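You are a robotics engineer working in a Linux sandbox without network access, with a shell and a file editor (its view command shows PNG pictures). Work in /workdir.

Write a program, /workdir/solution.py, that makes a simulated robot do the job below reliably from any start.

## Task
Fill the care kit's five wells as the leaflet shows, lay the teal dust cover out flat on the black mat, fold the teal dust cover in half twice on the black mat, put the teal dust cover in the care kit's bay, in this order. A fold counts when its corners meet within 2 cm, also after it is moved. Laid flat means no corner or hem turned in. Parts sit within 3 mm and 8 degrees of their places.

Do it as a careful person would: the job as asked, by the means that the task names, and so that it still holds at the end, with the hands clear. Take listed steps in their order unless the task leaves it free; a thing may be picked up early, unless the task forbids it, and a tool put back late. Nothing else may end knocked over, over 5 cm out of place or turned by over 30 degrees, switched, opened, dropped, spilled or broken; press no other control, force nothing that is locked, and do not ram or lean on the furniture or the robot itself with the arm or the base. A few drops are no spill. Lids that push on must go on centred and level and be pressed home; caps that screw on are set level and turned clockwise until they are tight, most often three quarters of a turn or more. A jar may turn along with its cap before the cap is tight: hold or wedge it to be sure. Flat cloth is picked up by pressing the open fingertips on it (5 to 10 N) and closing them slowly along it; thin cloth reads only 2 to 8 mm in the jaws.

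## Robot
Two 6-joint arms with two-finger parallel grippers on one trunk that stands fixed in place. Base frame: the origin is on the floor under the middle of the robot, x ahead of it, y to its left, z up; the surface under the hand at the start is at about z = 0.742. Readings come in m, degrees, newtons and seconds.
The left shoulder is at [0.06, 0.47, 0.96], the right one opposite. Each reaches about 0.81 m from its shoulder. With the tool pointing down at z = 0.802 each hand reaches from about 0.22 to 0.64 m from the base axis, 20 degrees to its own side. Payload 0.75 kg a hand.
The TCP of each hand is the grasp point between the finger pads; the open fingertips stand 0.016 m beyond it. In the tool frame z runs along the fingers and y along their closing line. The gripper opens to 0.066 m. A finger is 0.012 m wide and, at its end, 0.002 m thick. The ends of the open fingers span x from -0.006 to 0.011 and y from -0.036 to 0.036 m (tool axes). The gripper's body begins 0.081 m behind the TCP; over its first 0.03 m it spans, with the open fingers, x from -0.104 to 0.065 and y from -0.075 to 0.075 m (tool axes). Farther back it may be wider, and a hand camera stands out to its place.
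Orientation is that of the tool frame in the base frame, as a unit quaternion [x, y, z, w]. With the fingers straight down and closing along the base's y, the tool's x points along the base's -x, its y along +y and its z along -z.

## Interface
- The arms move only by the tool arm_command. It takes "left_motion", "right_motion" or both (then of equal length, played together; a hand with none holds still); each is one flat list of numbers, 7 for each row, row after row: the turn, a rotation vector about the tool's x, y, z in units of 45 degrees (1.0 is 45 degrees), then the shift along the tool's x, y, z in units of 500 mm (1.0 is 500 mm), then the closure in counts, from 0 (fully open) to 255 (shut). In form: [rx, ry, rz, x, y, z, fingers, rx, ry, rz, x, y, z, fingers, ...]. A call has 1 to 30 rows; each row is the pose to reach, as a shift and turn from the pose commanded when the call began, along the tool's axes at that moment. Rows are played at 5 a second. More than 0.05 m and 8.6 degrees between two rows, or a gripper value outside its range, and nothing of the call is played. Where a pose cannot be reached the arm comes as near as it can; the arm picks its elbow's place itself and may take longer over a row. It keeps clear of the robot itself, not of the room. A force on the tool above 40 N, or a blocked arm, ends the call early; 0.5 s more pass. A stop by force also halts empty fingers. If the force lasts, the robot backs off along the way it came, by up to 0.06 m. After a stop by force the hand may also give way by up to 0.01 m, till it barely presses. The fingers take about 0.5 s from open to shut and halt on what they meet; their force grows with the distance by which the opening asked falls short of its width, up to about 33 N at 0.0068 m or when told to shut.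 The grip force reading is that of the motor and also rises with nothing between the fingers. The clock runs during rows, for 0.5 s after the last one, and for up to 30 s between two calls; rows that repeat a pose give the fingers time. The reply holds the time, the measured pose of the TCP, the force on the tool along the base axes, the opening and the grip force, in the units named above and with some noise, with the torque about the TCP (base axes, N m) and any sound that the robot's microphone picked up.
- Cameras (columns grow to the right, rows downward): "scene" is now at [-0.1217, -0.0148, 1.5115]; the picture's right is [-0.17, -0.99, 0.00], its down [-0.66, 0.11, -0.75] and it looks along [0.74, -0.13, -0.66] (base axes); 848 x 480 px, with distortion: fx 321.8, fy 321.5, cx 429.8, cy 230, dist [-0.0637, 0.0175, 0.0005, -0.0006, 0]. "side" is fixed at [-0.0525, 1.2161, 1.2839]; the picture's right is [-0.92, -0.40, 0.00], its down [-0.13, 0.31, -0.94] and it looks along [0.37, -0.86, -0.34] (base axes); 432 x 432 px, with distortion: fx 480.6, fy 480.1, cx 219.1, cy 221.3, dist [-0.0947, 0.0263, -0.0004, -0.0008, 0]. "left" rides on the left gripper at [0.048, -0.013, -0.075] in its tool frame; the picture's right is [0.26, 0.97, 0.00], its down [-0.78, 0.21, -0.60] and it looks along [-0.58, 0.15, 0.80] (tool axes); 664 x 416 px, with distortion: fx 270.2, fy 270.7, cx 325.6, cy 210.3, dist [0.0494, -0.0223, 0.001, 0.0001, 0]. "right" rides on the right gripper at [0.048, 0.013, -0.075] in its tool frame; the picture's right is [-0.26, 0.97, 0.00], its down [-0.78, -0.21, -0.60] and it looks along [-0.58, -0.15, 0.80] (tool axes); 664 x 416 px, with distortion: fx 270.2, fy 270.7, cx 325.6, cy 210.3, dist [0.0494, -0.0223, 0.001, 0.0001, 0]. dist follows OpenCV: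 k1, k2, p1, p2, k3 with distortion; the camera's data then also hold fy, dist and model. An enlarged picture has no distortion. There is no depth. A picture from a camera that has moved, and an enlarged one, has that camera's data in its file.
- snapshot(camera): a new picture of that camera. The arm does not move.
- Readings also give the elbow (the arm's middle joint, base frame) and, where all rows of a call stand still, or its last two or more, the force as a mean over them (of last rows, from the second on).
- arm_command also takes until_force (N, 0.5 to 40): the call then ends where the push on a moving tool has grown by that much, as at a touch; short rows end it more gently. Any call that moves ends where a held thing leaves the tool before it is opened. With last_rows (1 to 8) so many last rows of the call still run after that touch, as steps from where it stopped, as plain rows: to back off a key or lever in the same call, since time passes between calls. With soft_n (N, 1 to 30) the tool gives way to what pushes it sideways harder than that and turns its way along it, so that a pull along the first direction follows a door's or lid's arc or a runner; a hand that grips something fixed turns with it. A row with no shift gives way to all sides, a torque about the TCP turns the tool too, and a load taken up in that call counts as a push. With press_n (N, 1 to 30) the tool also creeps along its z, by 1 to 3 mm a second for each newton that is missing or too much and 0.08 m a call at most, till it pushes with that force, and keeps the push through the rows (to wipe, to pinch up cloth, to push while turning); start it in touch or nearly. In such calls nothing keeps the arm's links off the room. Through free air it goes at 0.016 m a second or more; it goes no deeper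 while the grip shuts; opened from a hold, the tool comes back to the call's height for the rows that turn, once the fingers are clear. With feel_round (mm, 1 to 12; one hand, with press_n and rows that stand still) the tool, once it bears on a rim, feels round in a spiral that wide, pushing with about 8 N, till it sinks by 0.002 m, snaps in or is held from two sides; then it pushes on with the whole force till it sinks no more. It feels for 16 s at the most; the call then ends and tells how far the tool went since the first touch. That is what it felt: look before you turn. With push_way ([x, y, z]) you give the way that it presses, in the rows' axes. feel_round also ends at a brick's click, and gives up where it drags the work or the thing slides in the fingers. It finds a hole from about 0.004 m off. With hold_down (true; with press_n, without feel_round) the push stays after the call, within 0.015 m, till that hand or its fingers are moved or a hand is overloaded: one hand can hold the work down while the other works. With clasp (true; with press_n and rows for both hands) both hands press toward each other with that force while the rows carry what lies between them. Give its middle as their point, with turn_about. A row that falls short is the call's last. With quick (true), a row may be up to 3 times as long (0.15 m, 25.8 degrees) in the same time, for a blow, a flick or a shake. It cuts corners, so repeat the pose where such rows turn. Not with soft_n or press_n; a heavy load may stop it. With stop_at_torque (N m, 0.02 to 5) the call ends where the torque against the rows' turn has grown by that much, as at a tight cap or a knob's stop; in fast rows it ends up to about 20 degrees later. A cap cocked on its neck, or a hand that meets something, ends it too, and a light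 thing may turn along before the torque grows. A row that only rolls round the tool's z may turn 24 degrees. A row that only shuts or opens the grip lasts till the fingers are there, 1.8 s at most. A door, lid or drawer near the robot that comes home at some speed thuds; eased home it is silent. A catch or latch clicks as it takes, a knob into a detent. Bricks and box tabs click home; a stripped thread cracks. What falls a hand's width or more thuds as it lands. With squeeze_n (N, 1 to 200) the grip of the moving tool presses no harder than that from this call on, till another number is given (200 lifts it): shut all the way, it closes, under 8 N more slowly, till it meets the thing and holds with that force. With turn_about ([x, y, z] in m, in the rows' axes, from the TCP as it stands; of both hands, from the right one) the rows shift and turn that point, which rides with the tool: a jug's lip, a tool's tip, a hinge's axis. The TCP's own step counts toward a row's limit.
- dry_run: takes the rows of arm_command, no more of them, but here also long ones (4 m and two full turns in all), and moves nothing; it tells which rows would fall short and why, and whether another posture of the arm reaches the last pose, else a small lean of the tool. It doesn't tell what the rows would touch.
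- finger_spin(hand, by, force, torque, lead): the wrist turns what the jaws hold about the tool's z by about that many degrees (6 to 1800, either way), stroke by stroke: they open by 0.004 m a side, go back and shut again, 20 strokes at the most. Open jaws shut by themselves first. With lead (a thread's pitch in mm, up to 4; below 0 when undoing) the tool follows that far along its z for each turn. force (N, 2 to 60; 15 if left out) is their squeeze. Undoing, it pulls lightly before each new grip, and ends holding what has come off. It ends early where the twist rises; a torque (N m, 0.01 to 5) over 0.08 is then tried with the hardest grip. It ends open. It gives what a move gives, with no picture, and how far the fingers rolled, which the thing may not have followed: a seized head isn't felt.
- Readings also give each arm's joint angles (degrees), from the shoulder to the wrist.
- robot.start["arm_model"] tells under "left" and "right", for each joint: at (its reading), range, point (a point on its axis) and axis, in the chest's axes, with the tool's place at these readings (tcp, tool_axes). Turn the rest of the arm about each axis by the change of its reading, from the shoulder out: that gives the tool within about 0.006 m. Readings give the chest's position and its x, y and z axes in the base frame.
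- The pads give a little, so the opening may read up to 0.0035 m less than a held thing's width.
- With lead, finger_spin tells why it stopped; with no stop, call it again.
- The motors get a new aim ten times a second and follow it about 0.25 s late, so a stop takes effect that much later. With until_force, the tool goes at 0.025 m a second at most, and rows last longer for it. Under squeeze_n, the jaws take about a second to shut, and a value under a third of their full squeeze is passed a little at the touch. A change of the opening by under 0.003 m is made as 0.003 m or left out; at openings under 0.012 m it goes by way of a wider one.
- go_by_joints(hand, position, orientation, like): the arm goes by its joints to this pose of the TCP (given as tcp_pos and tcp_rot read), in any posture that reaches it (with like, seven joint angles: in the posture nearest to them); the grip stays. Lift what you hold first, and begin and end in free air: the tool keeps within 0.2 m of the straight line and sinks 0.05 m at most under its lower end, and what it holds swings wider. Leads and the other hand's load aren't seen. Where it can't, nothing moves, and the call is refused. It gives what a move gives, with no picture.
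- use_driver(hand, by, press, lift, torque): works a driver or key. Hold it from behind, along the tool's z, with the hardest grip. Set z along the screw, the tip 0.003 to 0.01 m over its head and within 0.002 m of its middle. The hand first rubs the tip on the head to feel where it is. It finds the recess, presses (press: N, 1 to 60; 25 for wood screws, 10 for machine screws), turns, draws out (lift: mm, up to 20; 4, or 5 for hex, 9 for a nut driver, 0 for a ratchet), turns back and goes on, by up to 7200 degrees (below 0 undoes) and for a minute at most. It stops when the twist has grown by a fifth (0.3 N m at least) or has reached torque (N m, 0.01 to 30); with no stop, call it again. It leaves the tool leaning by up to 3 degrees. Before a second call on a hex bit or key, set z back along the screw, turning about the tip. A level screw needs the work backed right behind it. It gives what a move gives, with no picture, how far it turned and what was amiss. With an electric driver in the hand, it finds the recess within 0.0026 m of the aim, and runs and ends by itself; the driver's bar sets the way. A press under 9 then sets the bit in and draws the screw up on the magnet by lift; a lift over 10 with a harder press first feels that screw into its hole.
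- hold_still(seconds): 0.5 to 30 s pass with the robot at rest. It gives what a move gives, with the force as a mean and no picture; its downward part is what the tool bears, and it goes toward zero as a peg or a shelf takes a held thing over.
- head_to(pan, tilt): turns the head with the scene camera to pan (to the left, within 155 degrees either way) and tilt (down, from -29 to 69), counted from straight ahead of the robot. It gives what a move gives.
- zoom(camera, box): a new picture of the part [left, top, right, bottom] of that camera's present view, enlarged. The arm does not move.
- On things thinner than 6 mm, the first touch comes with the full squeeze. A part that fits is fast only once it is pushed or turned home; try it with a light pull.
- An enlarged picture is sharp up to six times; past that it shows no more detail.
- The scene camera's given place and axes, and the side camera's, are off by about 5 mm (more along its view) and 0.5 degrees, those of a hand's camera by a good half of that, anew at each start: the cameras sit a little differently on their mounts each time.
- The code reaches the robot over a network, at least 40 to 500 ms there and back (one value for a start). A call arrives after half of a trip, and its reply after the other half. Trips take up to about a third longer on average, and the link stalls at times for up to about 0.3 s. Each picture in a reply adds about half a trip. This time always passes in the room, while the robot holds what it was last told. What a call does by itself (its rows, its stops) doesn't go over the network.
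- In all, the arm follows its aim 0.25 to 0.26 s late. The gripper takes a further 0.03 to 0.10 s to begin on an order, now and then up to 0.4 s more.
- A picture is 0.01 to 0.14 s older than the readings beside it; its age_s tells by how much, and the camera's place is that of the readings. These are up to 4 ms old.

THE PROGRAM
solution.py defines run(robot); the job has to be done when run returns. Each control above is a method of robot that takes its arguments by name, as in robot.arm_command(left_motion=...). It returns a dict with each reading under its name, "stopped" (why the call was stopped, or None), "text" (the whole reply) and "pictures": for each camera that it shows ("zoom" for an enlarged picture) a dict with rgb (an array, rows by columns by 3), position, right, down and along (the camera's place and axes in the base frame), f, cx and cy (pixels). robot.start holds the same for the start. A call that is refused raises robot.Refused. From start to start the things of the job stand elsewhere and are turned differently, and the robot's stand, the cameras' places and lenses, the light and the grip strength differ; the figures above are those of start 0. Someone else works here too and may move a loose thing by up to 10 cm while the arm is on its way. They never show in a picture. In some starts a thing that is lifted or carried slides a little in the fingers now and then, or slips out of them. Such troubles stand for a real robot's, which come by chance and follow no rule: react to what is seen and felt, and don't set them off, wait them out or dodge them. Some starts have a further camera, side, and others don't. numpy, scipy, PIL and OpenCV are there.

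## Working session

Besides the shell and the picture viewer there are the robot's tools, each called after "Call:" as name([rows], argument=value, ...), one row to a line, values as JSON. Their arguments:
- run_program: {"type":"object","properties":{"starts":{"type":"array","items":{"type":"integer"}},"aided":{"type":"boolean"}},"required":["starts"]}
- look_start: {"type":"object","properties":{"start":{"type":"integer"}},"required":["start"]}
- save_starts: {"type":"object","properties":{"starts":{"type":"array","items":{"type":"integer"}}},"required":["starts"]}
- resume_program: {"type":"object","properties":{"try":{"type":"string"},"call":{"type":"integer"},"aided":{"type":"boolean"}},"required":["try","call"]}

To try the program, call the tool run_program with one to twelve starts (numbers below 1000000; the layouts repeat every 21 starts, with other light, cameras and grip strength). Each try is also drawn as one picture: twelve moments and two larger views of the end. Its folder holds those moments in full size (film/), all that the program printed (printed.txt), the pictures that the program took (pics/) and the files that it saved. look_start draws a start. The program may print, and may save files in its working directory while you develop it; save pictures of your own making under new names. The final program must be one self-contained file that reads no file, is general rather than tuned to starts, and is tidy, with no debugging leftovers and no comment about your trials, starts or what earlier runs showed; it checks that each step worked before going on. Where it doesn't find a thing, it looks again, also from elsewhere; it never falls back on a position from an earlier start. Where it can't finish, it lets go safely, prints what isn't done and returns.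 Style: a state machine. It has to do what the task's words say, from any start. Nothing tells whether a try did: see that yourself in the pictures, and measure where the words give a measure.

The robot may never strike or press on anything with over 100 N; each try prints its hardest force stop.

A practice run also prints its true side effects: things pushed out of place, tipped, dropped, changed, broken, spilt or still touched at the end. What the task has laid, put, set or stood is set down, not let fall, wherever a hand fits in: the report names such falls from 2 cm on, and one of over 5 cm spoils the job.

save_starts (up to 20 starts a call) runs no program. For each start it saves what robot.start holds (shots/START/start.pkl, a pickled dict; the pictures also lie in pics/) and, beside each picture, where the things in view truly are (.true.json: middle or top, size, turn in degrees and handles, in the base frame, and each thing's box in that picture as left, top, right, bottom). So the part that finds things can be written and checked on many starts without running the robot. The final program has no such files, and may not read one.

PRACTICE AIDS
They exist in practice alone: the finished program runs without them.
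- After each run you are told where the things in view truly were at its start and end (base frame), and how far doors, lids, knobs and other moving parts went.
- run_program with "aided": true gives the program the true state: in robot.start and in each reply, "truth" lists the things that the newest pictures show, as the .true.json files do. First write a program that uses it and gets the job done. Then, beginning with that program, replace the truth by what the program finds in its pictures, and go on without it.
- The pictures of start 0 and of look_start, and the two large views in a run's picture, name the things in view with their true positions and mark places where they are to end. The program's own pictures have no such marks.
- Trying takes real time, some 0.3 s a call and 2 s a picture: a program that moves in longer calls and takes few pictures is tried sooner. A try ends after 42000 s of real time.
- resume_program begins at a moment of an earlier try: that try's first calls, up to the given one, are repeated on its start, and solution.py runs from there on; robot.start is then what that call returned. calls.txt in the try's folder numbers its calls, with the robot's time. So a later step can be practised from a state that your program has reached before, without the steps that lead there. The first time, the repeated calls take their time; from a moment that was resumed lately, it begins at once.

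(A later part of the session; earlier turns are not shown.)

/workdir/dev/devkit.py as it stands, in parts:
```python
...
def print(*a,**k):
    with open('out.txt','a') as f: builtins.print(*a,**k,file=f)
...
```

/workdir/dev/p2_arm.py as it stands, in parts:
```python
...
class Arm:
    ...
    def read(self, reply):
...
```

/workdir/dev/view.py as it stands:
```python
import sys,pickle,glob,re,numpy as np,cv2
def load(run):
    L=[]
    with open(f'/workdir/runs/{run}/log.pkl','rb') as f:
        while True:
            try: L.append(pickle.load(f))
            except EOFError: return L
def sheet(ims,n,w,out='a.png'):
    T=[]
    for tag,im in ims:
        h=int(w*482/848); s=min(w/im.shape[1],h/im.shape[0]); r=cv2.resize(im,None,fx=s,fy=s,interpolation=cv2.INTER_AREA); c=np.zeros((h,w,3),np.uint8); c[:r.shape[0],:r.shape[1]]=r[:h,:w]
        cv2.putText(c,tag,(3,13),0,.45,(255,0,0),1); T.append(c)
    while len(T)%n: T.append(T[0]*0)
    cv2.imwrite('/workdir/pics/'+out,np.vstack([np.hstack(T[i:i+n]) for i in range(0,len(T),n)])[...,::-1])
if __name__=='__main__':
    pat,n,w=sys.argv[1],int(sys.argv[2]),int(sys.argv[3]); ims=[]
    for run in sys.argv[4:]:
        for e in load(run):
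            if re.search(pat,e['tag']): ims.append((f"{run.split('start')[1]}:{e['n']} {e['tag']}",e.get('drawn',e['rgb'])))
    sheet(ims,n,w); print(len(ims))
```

```bash
cd /workdir/runs; for s in 6 1 3 9; do echo "=== $s"; grep -v '^  \(down\|shut\|lift\)' 012_start$s/out.txt | cut -c1-260; done
```

```text
=== 6
{'style': 'across', 'closing': 'rows', 'force': 4.0}
== STATE inspect 7 t 7
SEE inspect 8 open 0.18 top 0.815 [[0.535, 0.154, 0.743], [0.608, 0.08, 0.745], [0.532, 0.127, 0.809], [0.351, 0.154, 0.743]] sides [0.104 0.11  0.195 0.184] diag [0.071 0.267] area 0.0257
flat? 0.204 [-0.045 -0.349 -0.046 -0.351] [0.129 0.037]
hems []
== STATE pick_up 8 t 7
  PINCH left cost 0.00 [0.3443 0.1216] w 0.040 floor 0.7425 az -47
== STATE trail 14 t 22
== STATE take_tail 17 t 34
SEE tail 18 open 0.30 top 0.961 [[0.428, 0.104, 0.743], [0.481, -0.016, 0.743], [0.491, 0.274, 0.743], [0.509, 0.381, 0.939]] sides [0.131 0.29  0.224 0.349] diag [0.181 0.444] area 0.0742
tail Tip(point=array([ 0.4724, -0.0266]), inward=array([-0.3087,  0.9512]), angle=np.float64(99.60982506918009), clutter=0.020664794370532036) reach 0.43864077403868196
SEE tail2 23 open 0.30 top 0.800 [[0.428, 0.104, 0.743], [0.481, -0.016, 0.743], [0.492, 0.273, 0.745], [0.577, 0.268, 0.777]] sides [0.131 0.289 0.091 0.224] diag [0.181 0.302] area 0.0451
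  PINCH left cost 0.73 [ 0.4696 -0.0098] w 0.064 floor 0.7437 az -74
== STATE trail 29 t 62
== STATE take_tail 32 t 72
SEE tail 33 open 0.43 top 0.972 [[0.506, 0.286, 0.752], [0.525, 0.356, 0.962], [0.437, 0.138, 0.746], [0.302, 0.011, 0.743]] sides [0.222 0.319 0.185 0.343] diag [0.163 0.466] area 0.0867
tail Tip(point=array([0.2933, 0.0023]), inward=array([0.7785, 0.6276]), angle=np.float64(104.50583018283871), clutter=0.07165086269378662) reach 0.4661237053822667
  PINCH right cost 0.09 [0.3049 0.0135] w 0.064 floor 0.7420 az 39
== STATE lay_diagonal 39 t 86
== STATE inspect 44 t 101
SEE inspect 46 open 0.57 top 0.776 [[0.341, 0.229, 0.744], [0.588, 0.4, 0.758], [0.357, 0.043, 0.743], [0.597, -0.1, 0.747]] sides [0.301 0.425 0.279 0.417] diag [0.187 0.5  ] area 0.0844
flat? 0.67 [ 0.005  0.084 -0.005 -0.23 ] [0.138 0.285]
hems [np.float64(0.7), np.float64(2.17)]
  PINCH left cost 0.17 [0.3515 0.2164] w 0.064 floor 0.7420 az -8
  PINCH right cost 8.13 [ 0.6023 -0.0978] w 0.040 floor 0.7448 az 65
== STATE lay_flat 54 t 129
HUNG open 0.18 top 1.085 [[0.266, 0.311, 1.08], [0.25, 0.332, 0.787], [0.332, -0.087, 0.768], [0.272, -0.087, 1.076]] sides [0.294 0.427 0.314 0.398] diag [0.51  0.509] [0.0017, 0.0019]
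== STATE inspect 60 t 145
SEE inspect 62 open 0.95 top 0.768 [[0.616, 0.311, 0.768], [0.327, 0.343, 0.743], [0.31, -0.095, 0.743], [0.613, -0.096, 0.756]] sides [0.292 0.438 0.303 0.407] diag [0.509 0.524] area 0.132
flat? 1.047 [ 0.011 -0.006  0.014  0.017] [0.171 0.222]
the dust cover lies flat
== STATE fold_once 62 t 152
  PINCH left cost 1.15 [0.6196 0.2951] w 0.064 floor 0.7437 az 40
  PINCH right cost 6.82 [ 0.6037 -0.097 ] w 0.040 floor 0.7457 az -6
  folded goal [0.3313 0.3218] n71 t175.6 l tip [0.3321 0.3187 0.7544]  F [ 3.6 -2.8  5.6] w 0.001 bank -0.20 tilt -0.01
  folded goal [ 0.3106 -0.0939] n72 t175.6 r tip [ 0.3117 -0.0902  0.7559]  F [11.7 17.5 -7. ] w 0.0023 bank 0.62 tilt -0.04
   open 0.43 top 0.782 [[0.336, 0.328, 0.78], [0.337, 0.343, 0.743], [0.31, -0.095, 0.743], [0.316, -0.081, 0.753]] sides [0.04  0.439 0.018 0.41 ] diag [0.425 0.425]
SEE fold1 77 open 0.52 top 0.765 [[0.284, 0.315, 0.747], [0.337, 0.343, 0.743], [0.31, -0.095, 0.743], [0.276, -0.075, 0.76]] sides [0.06  0.439 0.043 0.39 ] diag [0.411 0.423] area 0.0727
== STATE fold_twice 77 t 186
  PINCH left cost 0.10 [0.371  0.3152] w 0.044 floor 0.7435 az -1
  folded goal [ 0.3647 -0.0944] n84 t208.2 l tip [ 0.3641 -0.0928  0.7574]  F [-3.5  7.3  4.8] w 0.0022 bank -16.92 tilt -9.18
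   open 0.26 top 0.779 [[0.29, -0.106, 0.756], [0.34, -0.073, 0.776], [0.308, -0.091, 0.743], [0.276, -0.075, 0.76]] sides [0.063 0.049 0.04  0.034] diag [0.027 0.066]
SEE fold2 89 open 0.27 top 0.781 [[0.288, -0.106, 0.75], [0.34, -0.108, 0.767], [0.308, -0.091, 0.743], [0.275, -0.075, 0.76]] sides [0.055 0.043 0.04  0.035] diag [0.026 0.073] area 0.037
== STATE stow 89 t 219
  PINCH right cost 0.86 [ 0.3615 -0.1047] w 0.055 floor 0.7455 az -12
BAY open 0.39 top 0.788 [[0.614, -0.331, 0.745], [0.646, -0.316, 0.779], [0.31, -0.1, 0.751], [0.297, -0.139, 0.741]] sides [0.049 0.4   0.042 0.371] diag [0.382 0.393]
== END None 102 254.1
1720.193642616272
=== 1
{'style': 'across', 'closing': 'shift', 'force': 4.0}
== STATE inspect 7 t 7
SEE inspect 8 open 0.21 top 0.801 [[0.512, 0.115, 0.743], [0.608, 0.097, 0.743], [0.414, 0.062, 0.754], [0.345, 0.026, 0.743]] sides [0.098 0.197 0.079 0.189] diag [0.112 0.272] area 0.0298
flat? 0.236 [-0.043 -0.34  -0.037 -0.328] [0.143 0.121]
hems []
== STATE pick_up 8 t 7
  PINCH left cost 0.21 [0.3591 0.0109] w 0.040 floor 0.7425 az -19
   [stopped] 12 stopped in row 9 (left hand): the held thing left the tool; the commanded pose is now the measured one
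a pinch missed the dust cover
== STATE inspect 17 t 28
SEE inspect 21 open 0.22 top 0.801 [[0.512, 0.115, 0.743], [0.608, 0.097, 0.743], [0.411, 0.06, 0.752], [0.339, 0.025, 0.743]] sides [0.098 0.201 0.081 0.195] diag [0.115 0.278] area 0.0302
flat? 0.24 [-0.038 -0.342 -0.034 -0.33 ] [0.143 0.118]
hems []
== STATE pick_up 21 t 35
  PINCH left cost 0.28 [0.3576 0.0239] w 0.061 floor 0.7420 az -14
== STATE trail 27 t 50
== STATE take_tail 30 t 62
SEE tail 31 open 0.31 top 0.958 [[0.421, 0.055, 0.753], [0.453, -0.035, 0.743], [0.432, 0.204, 0.743], [0.514, 0.32, 0.946]] sides [0.096 0.24  0.248 0.341] diag [0.15  0.413] area 0.0614
tail Tip(point=array([ 0.4558, -0.0315]), inward=array([0.4988, 0.8667]), angle=np.float64(102.22474358683374), clutter=0.016901563853025436) reach 0.41035375319871664
SEE tail2 36 open 0.33 top 0.802 [[0.422, 0.055, 0.753], [0.453, -0.035, 0.743], [0.431, 0.203, 0.743], [0.636, 0.301, 0.743]] sides [0.096 0.239 0.227 0.326] diag [0.149 0.383] area 0.044
  PINCH right cost 0.41 [ 0.4644 -0.018 ] w 0.064 floor 0.7429 az 60
== STATE trail 42 t 91
== STATE take_tail 45 t 102
SEE tail 46 open 0.36 top 0.954 [[0.393, -0.118, 0.745], [0.511, -0.274, 0.954], [0.392, -0.042, 0.746], [0.464, 0.175, 0.743]] sides [0.286 0.334 0.229 0.301] diag [0.076 0.498] area 0.0735
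tail Tip(point=array([0.484 , 0.1783]), inward=array([-0.1422, -0.9898]), angle=np.float64(116.04641949242054), clutter=0.06952179223299026) reach 0.483668403018269
  PINCH left cost 0.60 [0.4926 0.1609] w 0.040 floor 0.7425 az -98
SEE tail 58 open 0.37 top 0.952 [[0.393, -0.116, 0.744], [0.511, -0.273, 0.952], [0.392, -0.043, 0.747], [0.467, 0.159, 0.752]] sides [0.286 0.33  0.216 0.285] diag [0.073 0.478] area 0.0724
  PINCH left cost 0.80 [0.4858 0.1609] w 0.062 floor 0.7420 az -107
== STATE lay_diagonal 65 t 151
== STATE inspect 70 t 165
SEE inspect 72 open 0.56 top 0.776 [[0.33, 0.022, 0.743], [0.586, -0.159, 0.749], [0.368, 0.192, 0.747], [0.59, 0.332, 0.757]] sides [0.314 0.413 0.263 0.405] diag [0.174 0.491] area 0.083
flat? 0.659 [-0.005  0.084  0.016 -0.241] [0.149 0.273]
hems [np.float64(0.58), np.float64(1.18), np.float64(1.81)]
  PINCH left cost 0.10 [0.3849 0.1787] w 0.040 floor 0.7425 az -15
  PINCH right cost 3.50 [ 0.5955 -0.1406] w 0.040 floor 0.7448 az 87
== STATE lay_flat 80 t 184
HUNG open 0.10 top 1.082 [[0.279, -0.138, 0.769], [0.265, -0.149, 1.082], [0.258, 0.272, 1.067], [0.301, 0.27, 0.797]] sides [0.314 0.421 0.273 0.41 ] diag [0.507 0.508] [0.0019, 0.0019]
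== STATE inspect 86 t 200
SEE inspect 88 open 0.96 top 0.762 [[0.3, -0.134, 0.743], [0.612, -0.155, 0.743], [0.632, 0.272, 0.759], [0.349, 0.281, 0.762]] sides [0.313 0.428 0.283 0.418] diag [0.525 0.51 ] area 0.1322
flat? 1.049 [0.005 0.01  0.012 0.003] [0.181 0.224]
the dust cover lies flat
== STATE fold_once 88 t 205
  PINCH left cost 1.84 [0.6371 0.2608] w 0.060 floor 0.7437 az 35
  PINCH right cost 4.98 [ 0.604  -0.1393] w 0.040 floor 0.7453 az -22
  folded goal [0.3561 0.2794] n97 t231.8 l tip [0.3548 0.2797 0.7525]  F [13.  -6.8 -7.8] w 0.0017 bank 0.19 tilt 0.07
  folded goal [ 0.3136 -0.1218] n98 t231.8 r tip [ 0.3158 -0.1202  0.7558]  F [4.8 4.2 4.5] w 0.0019 bank -0.04 tilt 0.41
   open 0.41 top 0.779 [[0.307, -0.139, 0.743], [0.325, -0.13, 0.751], [0.359, 0.28, 0.776], [0.346, 0.273, 0.75]] sides [0.022 0.412 0.03  0.414] diag [0.424 0.404]
SEE fold1 103 open 0.44 top 0.775 [[0.307, -0.139, 0.743], [0.322, -0.13, 0.756], [0.311, 0.284, 0.746], [0.343, 0.28, 0.761]] sides [0.022 0.414 0.036 0.421] diag [0.423 0.411] area 0.0625
== STATE fold_twice 103 t 242
  PINCH left cost 0.10 [0.4    0.2764] w 0.044 floor 0.7435 az -5
  folded goal [ 0.3668 -0.1264] n110 t261.3 l tip [ 0.3676 -0.1257  0.7586]  F [-12.4  22.8   5.1] w 0.0034 bank -23.05 tilt -14.35
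   open 0.26 top 0.782 [[0.307, -0.139, 0.743], [0.237, -0.095, 0.741], [0.277, -0.153, 0.751], [0.312, -0.139, 0.771]] sides [0.083 0.071 0.043 0.028] diag [0.034 0.092]
SEE fold2 116 open 0.27 top 0.785 [[0.307, -0.139, 0.743], [0.237, -0.095, 0.741], [0.277, -0.154, 0.752], [0.303, -0.144, 0.748]] sides [0.083 0.072 0.028 0.008] diag [0.035 0.082] area 0.0386
== STATE stow 116 t 273
  PINCH right cost 1.28 [ 0.3313 -0.1385] w 0.055 floor 0.7472 az -13
BAY open 0.36 top 0.786 [[0.307, -0.138, 0.745], [0.269, -0.186, 0.744], [0.611, -0.385, 0.769], [0.614, -0.366, 0.754]] sides [0.061 0.396 0.024 0.383] diag [0.392 0.389]
== END None 129 315.1
2279.6740684509277
=== 3
{'style': 'perp', 'closing': 'shift', 'force': 4.0}
== STATE inspect 7 t 7
SEE inspect 8 open 0.20 top 0.815 [[0.502, -0.112, 0.743], [0.579, -0.156, 0.743], [0.43, -0.1, 0.767], [0.304, -0.143, 0.743]] sides [0.089 0.161 0.135 0.2  ] diag [0.077 0.275] area 0.0284
flat? 0.225 [-0.038 -0.334 -0.078 -0.324] [0.175 0.152]
hems []
== STATE pick_up 8 t 7
  PINCH right cost 0.89 [ 0.3236 -0.1375] w 0.040 floor 0.7425 az -24
== STATE trail 14 t 24
== STATE take_tail 17 t 37
SEE tail 18 open 0.34 top 0.962 [[0.426, -0.101, 0.743], [0.443, 0.071, 0.743], [0.509, -0.232, 0.743], [0.508, -0.341, 0.934]] sides [0.173 0.31  0.22  0.317] diag [0.155 0.459] area 0.0758
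tail Tip(point=array([0.4392, 0.0595]), inward=array([ 0.1973, -0.9803]), angle=np.float64(101.59435713428124), clutter=0.04583391547203064) reach 0.44624134836918966
SEE tail2 23 open 0.39 top 0.793 [[0.427, -0.101, 0.743], [0.447, 0.072, 0.743], [0.509, -0.232, 0.743], [0.519, -0.217, 0.772]] sides [0.174 0.31  0.034 0.151] diag [0.155 0.299] area 0.053
  PINCH left cost 0.19 [0.4605 0.061 ] w 0.040 floor 0.7434 az -60
== STATE trail 29 t 63
== STATE take_tail 32 t 75
SEE tail 33 open 0.44 top 0.964 [[0.491, 0.16, 0.743], [0.507, 0.274, 0.949], [0.442, 0.04, 0.751], [0.397, -0.156, 0.743]] sides [0.236 0.313 0.201 0.33 ] diag [0.13  0.489] area 0.0828
tail Tip(point=array([ 0.3955, -0.1552]), inward=array([0.4243, 0.9055]), angle=np.float64(94.3695909791679), clutter=0.0626935362815857) reach 0.4773249516967141
  PINCH right cost 0.07 [ 0.4022 -0.1407] w 0.060 floor 0.7420 az 65
== STATE lay_diagonal 39 t 88
== STATE inspect 44 t 101
SEE inspect 46 open 0.57 top 0.774 [[0.345, 0.05, 0.747], [0.593, 0.197, 0.746], [0.335, -0.147, 0.748], [0.582, -0.303, 0.751]] sides [0.288 0.43  0.292 0.425] diag [0.197 0.5  ] area 0.0821
flat? 0.652 [-0.008  0.071 -0.    -0.22 ] [0.141 0.267]
hems [np.float64(0.9), np.float64(2.22)]
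  PINCH left cost 0.00 [0.3585 0.0421] w 0.032 floor 0.7425 az -55
  PINCH right cost 1.01 [ 0.5803 -0.2848] w 0.060 floor 0.7420 az -260
   [stopped] 51 stopped in row 9 (left hand): the held thing left the tool; the commanded pose is now the measured one
== STATE lay_flat 55 t 121
HUNG open 0.12 top 1.087 [[0.276, 0.15, 1.061], [0.25, 0.139, 0.764], [0.277, -0.288, 0.789], [0.26, -0.269, 1.078]] sides [0.298 0.429 0.29  0.42 ] diag [0.516 0.515] [0.0014, 0.0099]
== STATE inspect 61 t 136
SEE inspect 67 open 0.96 top 0.766 [[0.598, 0.156, 0.743], [0.296, 0.146, 0.751], [0.319, -0.285, 0.748], [0.614, -0.27, 0.766]] sides [0.302 0.432 0.296 0.427] diag [0.522 0.524] area 0.1342
flat? 1.065 [-0.005  0.01   0.014  0.013] [0.18  0.232]
the dust cover lies flat
== STATE fold_once 67 t 147
  PINCH left cost 1.78 [0.5926 0.1384] w 0.032 floor 0.7442 az -75
  PINCH right cost 2.07 [ 0.6264 -0.264 ] w 0.032 floor 0.7442 az 85
a pinch missed the dust cover
== STATE inspect 79 t 166
SEE inspect 82 open 0.97 top 0.758 [[0.596, 0.156, 0.743], [0.296, 0.138, 0.754], [0.334, -0.293, 0.748], [0.636, -0.273, 0.758]] sides [0.301 0.433 0.303 0.431] diag [0.52  0.533] area 0.1341
flat? 1.064 [-0.007  0.013  0.012  0.013] [0.179 0.232]
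the dust cover lies flat
== STATE fold_once 82 t 174
  PINCH left cost 1.39 [0.5896 0.1389] w 0.032 floor 0.7442 az -73
  PINCH right cost 3.86 [ 0.642  -0.2676] w 0.032 floor 0.7448 az 67
  folded goal [0.3112 0.1284] n91 t191.8 l tip [0.3102 0.1276 0.755 ]  F [ 2.6 -4.2  5.1] w 0.0014 bank 0.18 tilt -0.25
  folded goal [ 0.3434 -0.2824] n92 t191.8 r tip [ 0.3438 -0.2808  0.7536]  F [4.5 3.6 4.8] w 0.0016 bank -0.10 tilt -0.15
   open 0.47 top 0.769 [[0.306, 0.141, 0.758], [0.298, 0.127, 0.743], [0.352, -0.301, 0.744], [0.344, -0.281, 0.766]] sides [0.022 0.431 0.031 0.424] diag [0.445 0.411]
SEE fold1 97 open 0.50 top 0.759 [[0.301, 0.131, 0.751], [0.298, 0.128, 0.743], [0.352, -0.301, 0.743], [0.324, -0.29, 0.743]] sides [0.009 0.432 0.03  0.422] diag [0.435 0.419] area 0.0686
== STATE fold_twice 97 t 201
  PINCH right cost 0.10 [ 0.4082 -0.2784] w 0.044 floor 0.7435 az 4
  folded goal [0.3828 0.1218] n104 t221.9 r tip [0.3857 0.1203 0.7603]  F [-12.2 -24.7   5.9] w 0.0023 bank 23.36 tilt -14.44
   open 0.24 top 0.782 [[0.293, 0.113, 0.752], [0.299, 0.128, 0.743], [0.332, 0.106, 0.765], [0.31, 0.099, 0.773]] sides [0.018 0.045 0.024 0.03 ] diag [0.042 0.043]
SEE fold2 110 open 0.25 top 0.788 [[0.293, 0.113, 0.751], [0.299, 0.128, 0.743], [0.331, 0.14, 0.75], [0.304, 0.156, 0.754]] sides [0.018 0.035 0.032 0.044] diag [0.047 0.03 ] area 0.0341
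== STATE stow 110 t 233
  PINCH right cost 6.60 [0.3675 0.1511] w 0.055 floor 0.7487 az 47
BAY open 0.48 top 0.784 [[0.328, -0.225, 0.747], [0.37, -0.133, 0.743], [0.506, -0.449, 0.745], [0.592, -0.48, 0.746]] sides [0.101 0.344 0.091 0.367] diag [0.286 0.412]
== END None 126 276.0
1859.2145538330078
=== 9
{'style': 'across', 'closing': 'rows', 'force': 4.0}
== STATE inspect 7 t 8
SEE inspect 8 open 0.21 top 0.813 [[0.565, 0.214, 0.743], [0.634, 0.138, 0.743], [0.53, 0.21, 0.81], [0.359, 0.206, 0.743]] sides [0.103 0.143 0.184 0.206] diag [0.076 0.283] area 0.0306
flat? 0.243 [-0.032 -0.338 -0.031 -0.321] [0.17  0.095]
hems []
== STATE pick_up 8 t 8
  PINCH left cost 0.00 [0.3574 0.1803] w 0.040 floor 0.7425 az -40
   [stopped] 13 stopped in row 4 (left hand): the held thing left the tool; the commanded pose is now the measured one
a pinch missed the dust cover
== STATE inspect 17 t 32
SEE inspect 21 open 0.22 top 0.813 [[0.565, 0.214, 0.743], [0.634, 0.138, 0.743], [0.529, 0.209, 0.809], [0.352, 0.202, 0.743]] sides [0.103 0.143 0.189 0.213] diag [0.075 0.289] area 0.0308
flat? 0.245 [-0.024 -0.338 -0.029 -0.328] [0.169 0.095]
hems []
== STATE pick_up 21 t 39
  PINCH left cost 0.01 [0.3611 0.1883] w 0.064 floor 0.7420 az -35
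== STATE trail 27 t 56
== STATE take_tail 30 t 68
SEE tail 31 open 0.34 top 0.967 [[0.406, 0.127, 0.743], [0.458, -0.034, 0.745], [0.506, 0.276, 0.744], [0.509, 0.379, 0.957]] sides [0.169 0.314 0.237 0.346] diag [0.179 0.467] area 0.0639
tail Tip(point=array([ 0.4534, -0.0383]), inward=array([-0.1689,  0.9856]), angle=np.float64(104.53895722713634), clutter=0.00821610726416111) reach 0.45557007724810544
  PINCH right cost 0.56 [ 0.4379 -0.0247] w 0.040 floor 0.7434 az -260
   [stopped] 36 stopped in row 5 (right hand): the held thing left the tool; the commanded pose is now the measured one
SEE tail 44 open 0.35 top 0.962 [[0.406, 0.127, 0.743], [0.453, -0.037, 0.745], [0.506, 0.275, 0.744], [0.508, 0.38, 0.953]] sides [0.171 0.316 0.234 0.344] diag [0.179 0.469] area 0.0633
  PINCH right cost 0.53 [ 0.4462 -0.0249] w 0.064 floor 0.7429 az -263
== STATE lay_diagonal 50 t 111
== STATE inspect 55 t 126
SEE inspect 57 open 0.55 top 0.774 [[0.343, 0.045, 0.743], [0.596, -0.11, 0.752], [0.34, 0.231, 0.743], [0.596, 0.385, 0.754]] sides [0.297 0.426 0.299 0.424] diag [0.186 0.495] area 0.0808
flat? 0.642 [ 0.012  0.074  0.001 -0.231] [0.139 0.265]
hems [np.float64(0.46), np.float64(2.3)]
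  PINCH left cost 0.13 [0.3501 0.2224] w 0.064 floor 0.7420 az -12
  PINCH right cost 5.60 [ 0.5961 -0.0923] w 0.040 floor 0.7448 az 65
== STATE lay_flat 65 t 146
HUNG open 0.21 top 1.082 [[0.284, -0.097, 0.773], [0.259, -0.092, 1.081], [0.265, 0.311, 1.079], [0.266, 0.326, 0.792]] sides [0.309 0.403 0.287 0.424] diag [0.51  0.508] [0.0011, 0.0018]
== STATE inspect 71 t 162
SEE inspect 73 open 0.93 top 0.764 [[0.314, -0.11, 0.743], [0.597, -0.089, 0.761], [0.622, 0.306, 0.764], [0.323, 0.325, 0.758]] sides [0.284 0.396 0.3   0.435] diag [0.518 0.496] area 0.1298
flat? 1.03 [ 0.009 -0.015 -0.001  0.018] [0.166 0.23 ]
the dust cover lies flat
== STATE fold_once 73 t 168
  PINCH left cost 1.23 [0.6171 0.2929] w 0.061 floor 0.7437 az 44
  PINCH right cost 3.86 [ 0.5931 -0.0907] w 0.040 floor 0.7457 az -8
  folded goal [0.332  0.3122] n82 t193.2 l tip [0.3357 0.3043 0.7585]  F [ 2.  -5.6  7. ] w 0.0011 bank -0.91 tilt -0.37
  folded goal [ 0.318  -0.1034] n83 t193.2 r tip [ 0.3172 -0.098   0.758 ]  F [10.1 18.8 -5.8] w 0.0032 bank 0.72 tilt -0.04
   open 0.44 top 0.777 [[0.319, -0.11, 0.743], [0.31, -0.091, 0.775], [0.346, 0.315, 0.769], [0.337, 0.324, 0.756]] sides [0.038 0.408 0.018 0.435] diag [0.427 0.416]
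SEE fold1 88 open 0.53 top 0.765 [[0.319, -0.11, 0.743], [0.302, -0.096, 0.765], [0.272, 0.31, 0.748], [0.336, 0.326, 0.751]] sides [0.031 0.407 0.066 0.436] diag [0.423 0.424] area 0.0728
== STATE fold_twice 88 t 203
  PINCH left cost 0.14 [0.3592 0.3075] w 0.044 floor 0.7435 az 2
  folded goal [ 0.372  -0.1025] n95 t226.6 l tip [ 0.3776 -0.1047  0.7629]  F [-13.2  21.4   4.7] w 0.0029 bank -19.55 tilt -10.18
   open 0.25 top 0.786 [[0.317, -0.105, 0.743], [0.288, -0.078, 0.743], [0.295, -0.13, 0.751], [0.365, -0.092, 0.767]] sides [0.04  0.053 0.081 0.055] diag [0.034 0.082]
SEE fold2 100 open 0.27 top 0.776 [[0.317, -0.105, 0.743], [0.288, -0.078, 0.743], [0.295, -0.131, 0.75], [0.357, -0.12, 0.76]] sides [0.04  0.054 0.064 0.046] diag [0.035 0.083] area 0.0376
== STATE stow 100 t 238
== END None 100 237.6
1563.6982731819153
```

```bash
cd /workdir; python3 dev/view.py 'fold1|fold2|bay' 3 600 012_start6 012_start1 012_start3 012_start9
```

```text
11
```

View /workdir/pics/a.png

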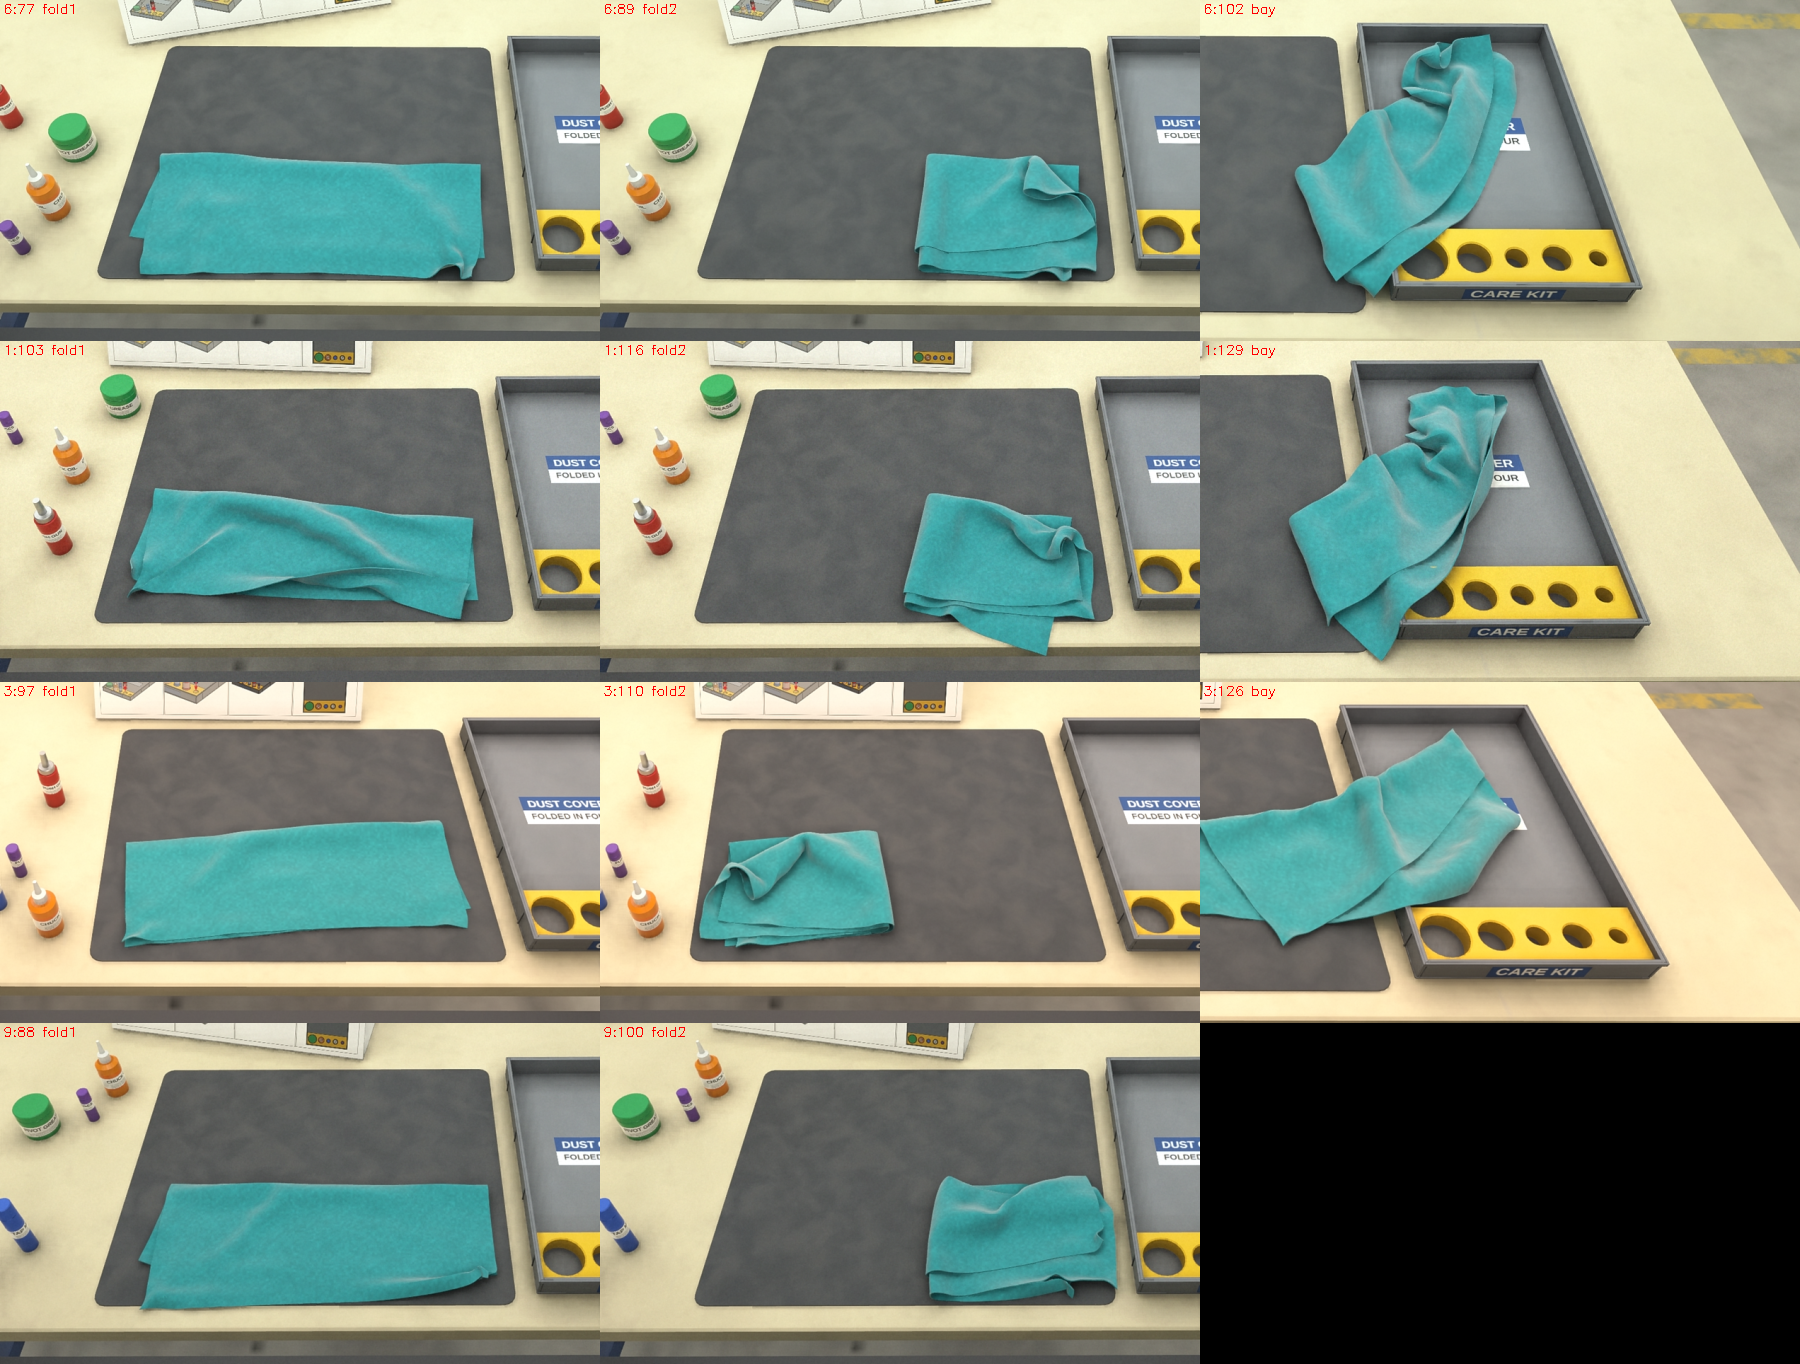

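```bash
cd /workdir; cat > dev/t.py <<'E'
import sys; sys.path.insert(0,'/workdir/dev')
from view import *
ims=[]
for run,lo,hi in (('012_start3',82,98),('012_start6',62,78)):
    for e in load(run):
        if lo<=e['n']<=hi: ims.append((f"{run[-1]}:{e['n']} {e['tag']}",e['rgb']))
sheet(ims,4,490); print(len(ims))
E
python3 dev/t.py; python3 - <<'E'
import pickle
d=pickle.load(open('/workdir/shots/0/start.pkl','rb'))
import json,glob
for f in glob.glob('/workdir/shots/0/pics/*scene*.true.json')+glob.glob('/workdir/shots/0/*scene*.true.json'):
    print(open(f).read()[:3500])
E
```

```text
16
{"time_s": 0.0, "things": [{"name": "small grease tub", "centre": [0.309, 0.429, 0.764], "size": [0.049, 0.049, 0.048], "yaw": 64.0, "tilt": 0, "foot_top_z": [0.74, 0.788], "box": [208, 353, 239, 381]}, {"name": "oil dropper bottle", "centre": [0.455, 0.404, 0.789], "size": [0.033, 0.033, 0.098], "yaw": -153.0, "tilt": 0, "foot_top_z": [0.74, 0.838], "box": [236, 299, 257, 326]}, {"name": "spare tap tube", "centre": [0.472, 0.466, 0.784], "size": [0.021, 0.021, 0.088], "yaw": -106.0, "tilt": 0, "foot_top_z": [0.74, 0.828], "box": [212, 297, 234, 322]}, {"name": "push grease gun", "centre": [0.605, 0.455, 0.789], "size": [0.027, 0.027, 0.098], "yaw": 47.0, "tilt": 0, "foot_top_z": [0.74, 0.838], "box": [231, 260, 249, 286]}, {"name": "fuse vial", "centre": [0.557, 0.459, 0.768], "size": [0.016, 0.016, 0.056], "yaw": -100.0, "tilt": 0, "foot_top_z": [0.74, 0.796], "box": [230, 281, 243, 297]}, {"name": "teal dust cover", "centre": [0.506, 0.051, 0.767], "corners": [[0.596, 0.101, 0.752], [0.361, 0.024, 0.743], [0.4, -0.043, 0.747], [0.612, 0.043, 0.744]], "top_z": 0.813, "own_corners": [[0.529, 0.1, 0.743], [0.612, 0.043, 0.744], [0.464, 0.088, 0.779], [0.361, 0.024, 0.743]], "lies_open":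 0.18, "box": [349, 257, 410, 329]}, {"name": "black mat", "top": [0.48, 0.12, 0.742], "size": [0.496, 0.396], "yaw": -90.0}, {"name": "care kit's bay", "top": [0.515, -0.275, 0.744], "size": [0.228, 0.298], "yaw": -90.0}, {"name": "care kit case", "centre": [0.482, -0.275, 0.757], "size": [0.24, 0.376, 0.034], "yaw": -90.0, "tilt": 0, "foot_top_z": [0.74, 0.774], "box": [431, 227, 546, 341]}]}
```

View /workdir/pics/a.png

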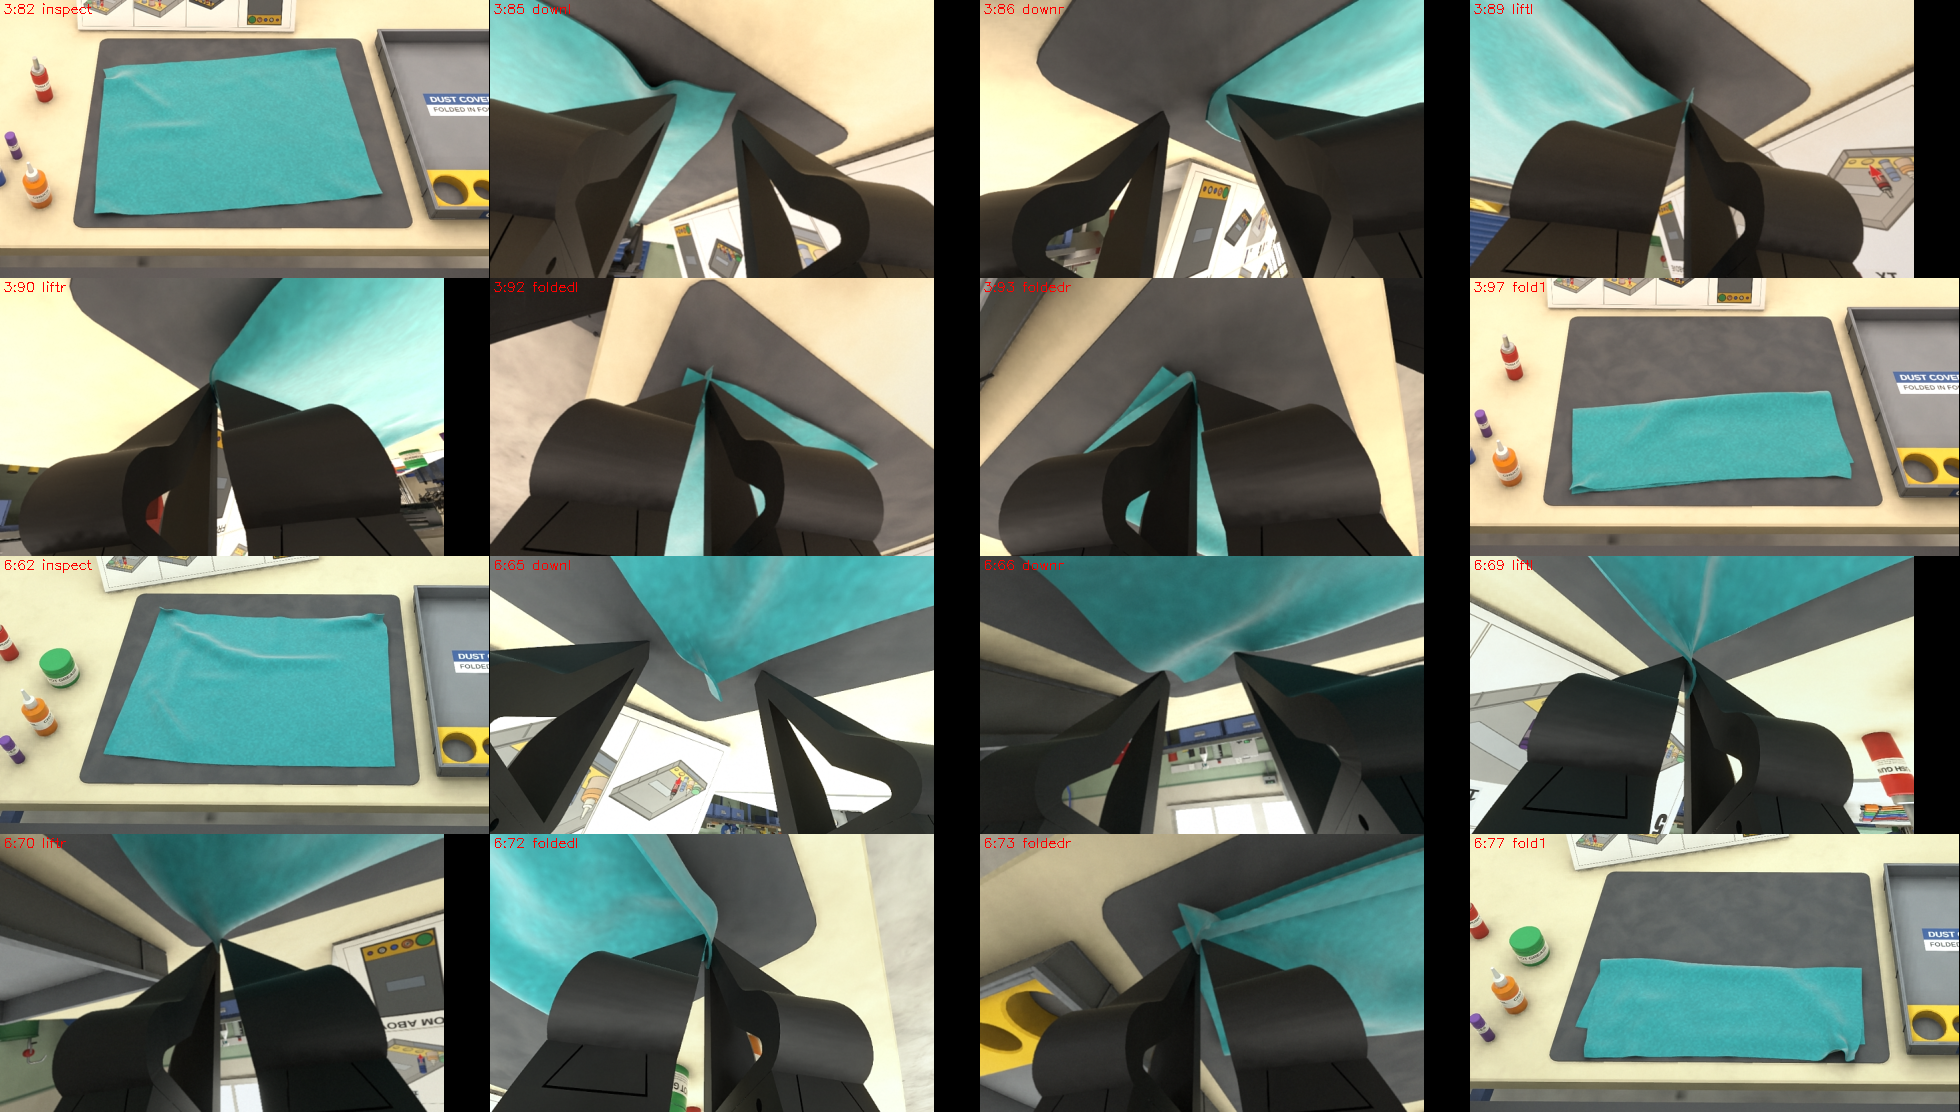

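```bash
cd /workdir; cat > dev/t.py <<'E'
import sys; sys.path.insert(0,'/workdir/dev')
from view import *
ims=[]
for run,ns in (('012_start3',(85,97,110)),('012_start6',(66,77,89))):
    for e in load(run):
        if e['n'] in ns: ims.append((f"{run[-1]}:{e['n']} {e['tag']}",e['rgb']))
sheet(ims,2,960); print(len(ims))
E
python3 dev/t.py
```

```text
6
```

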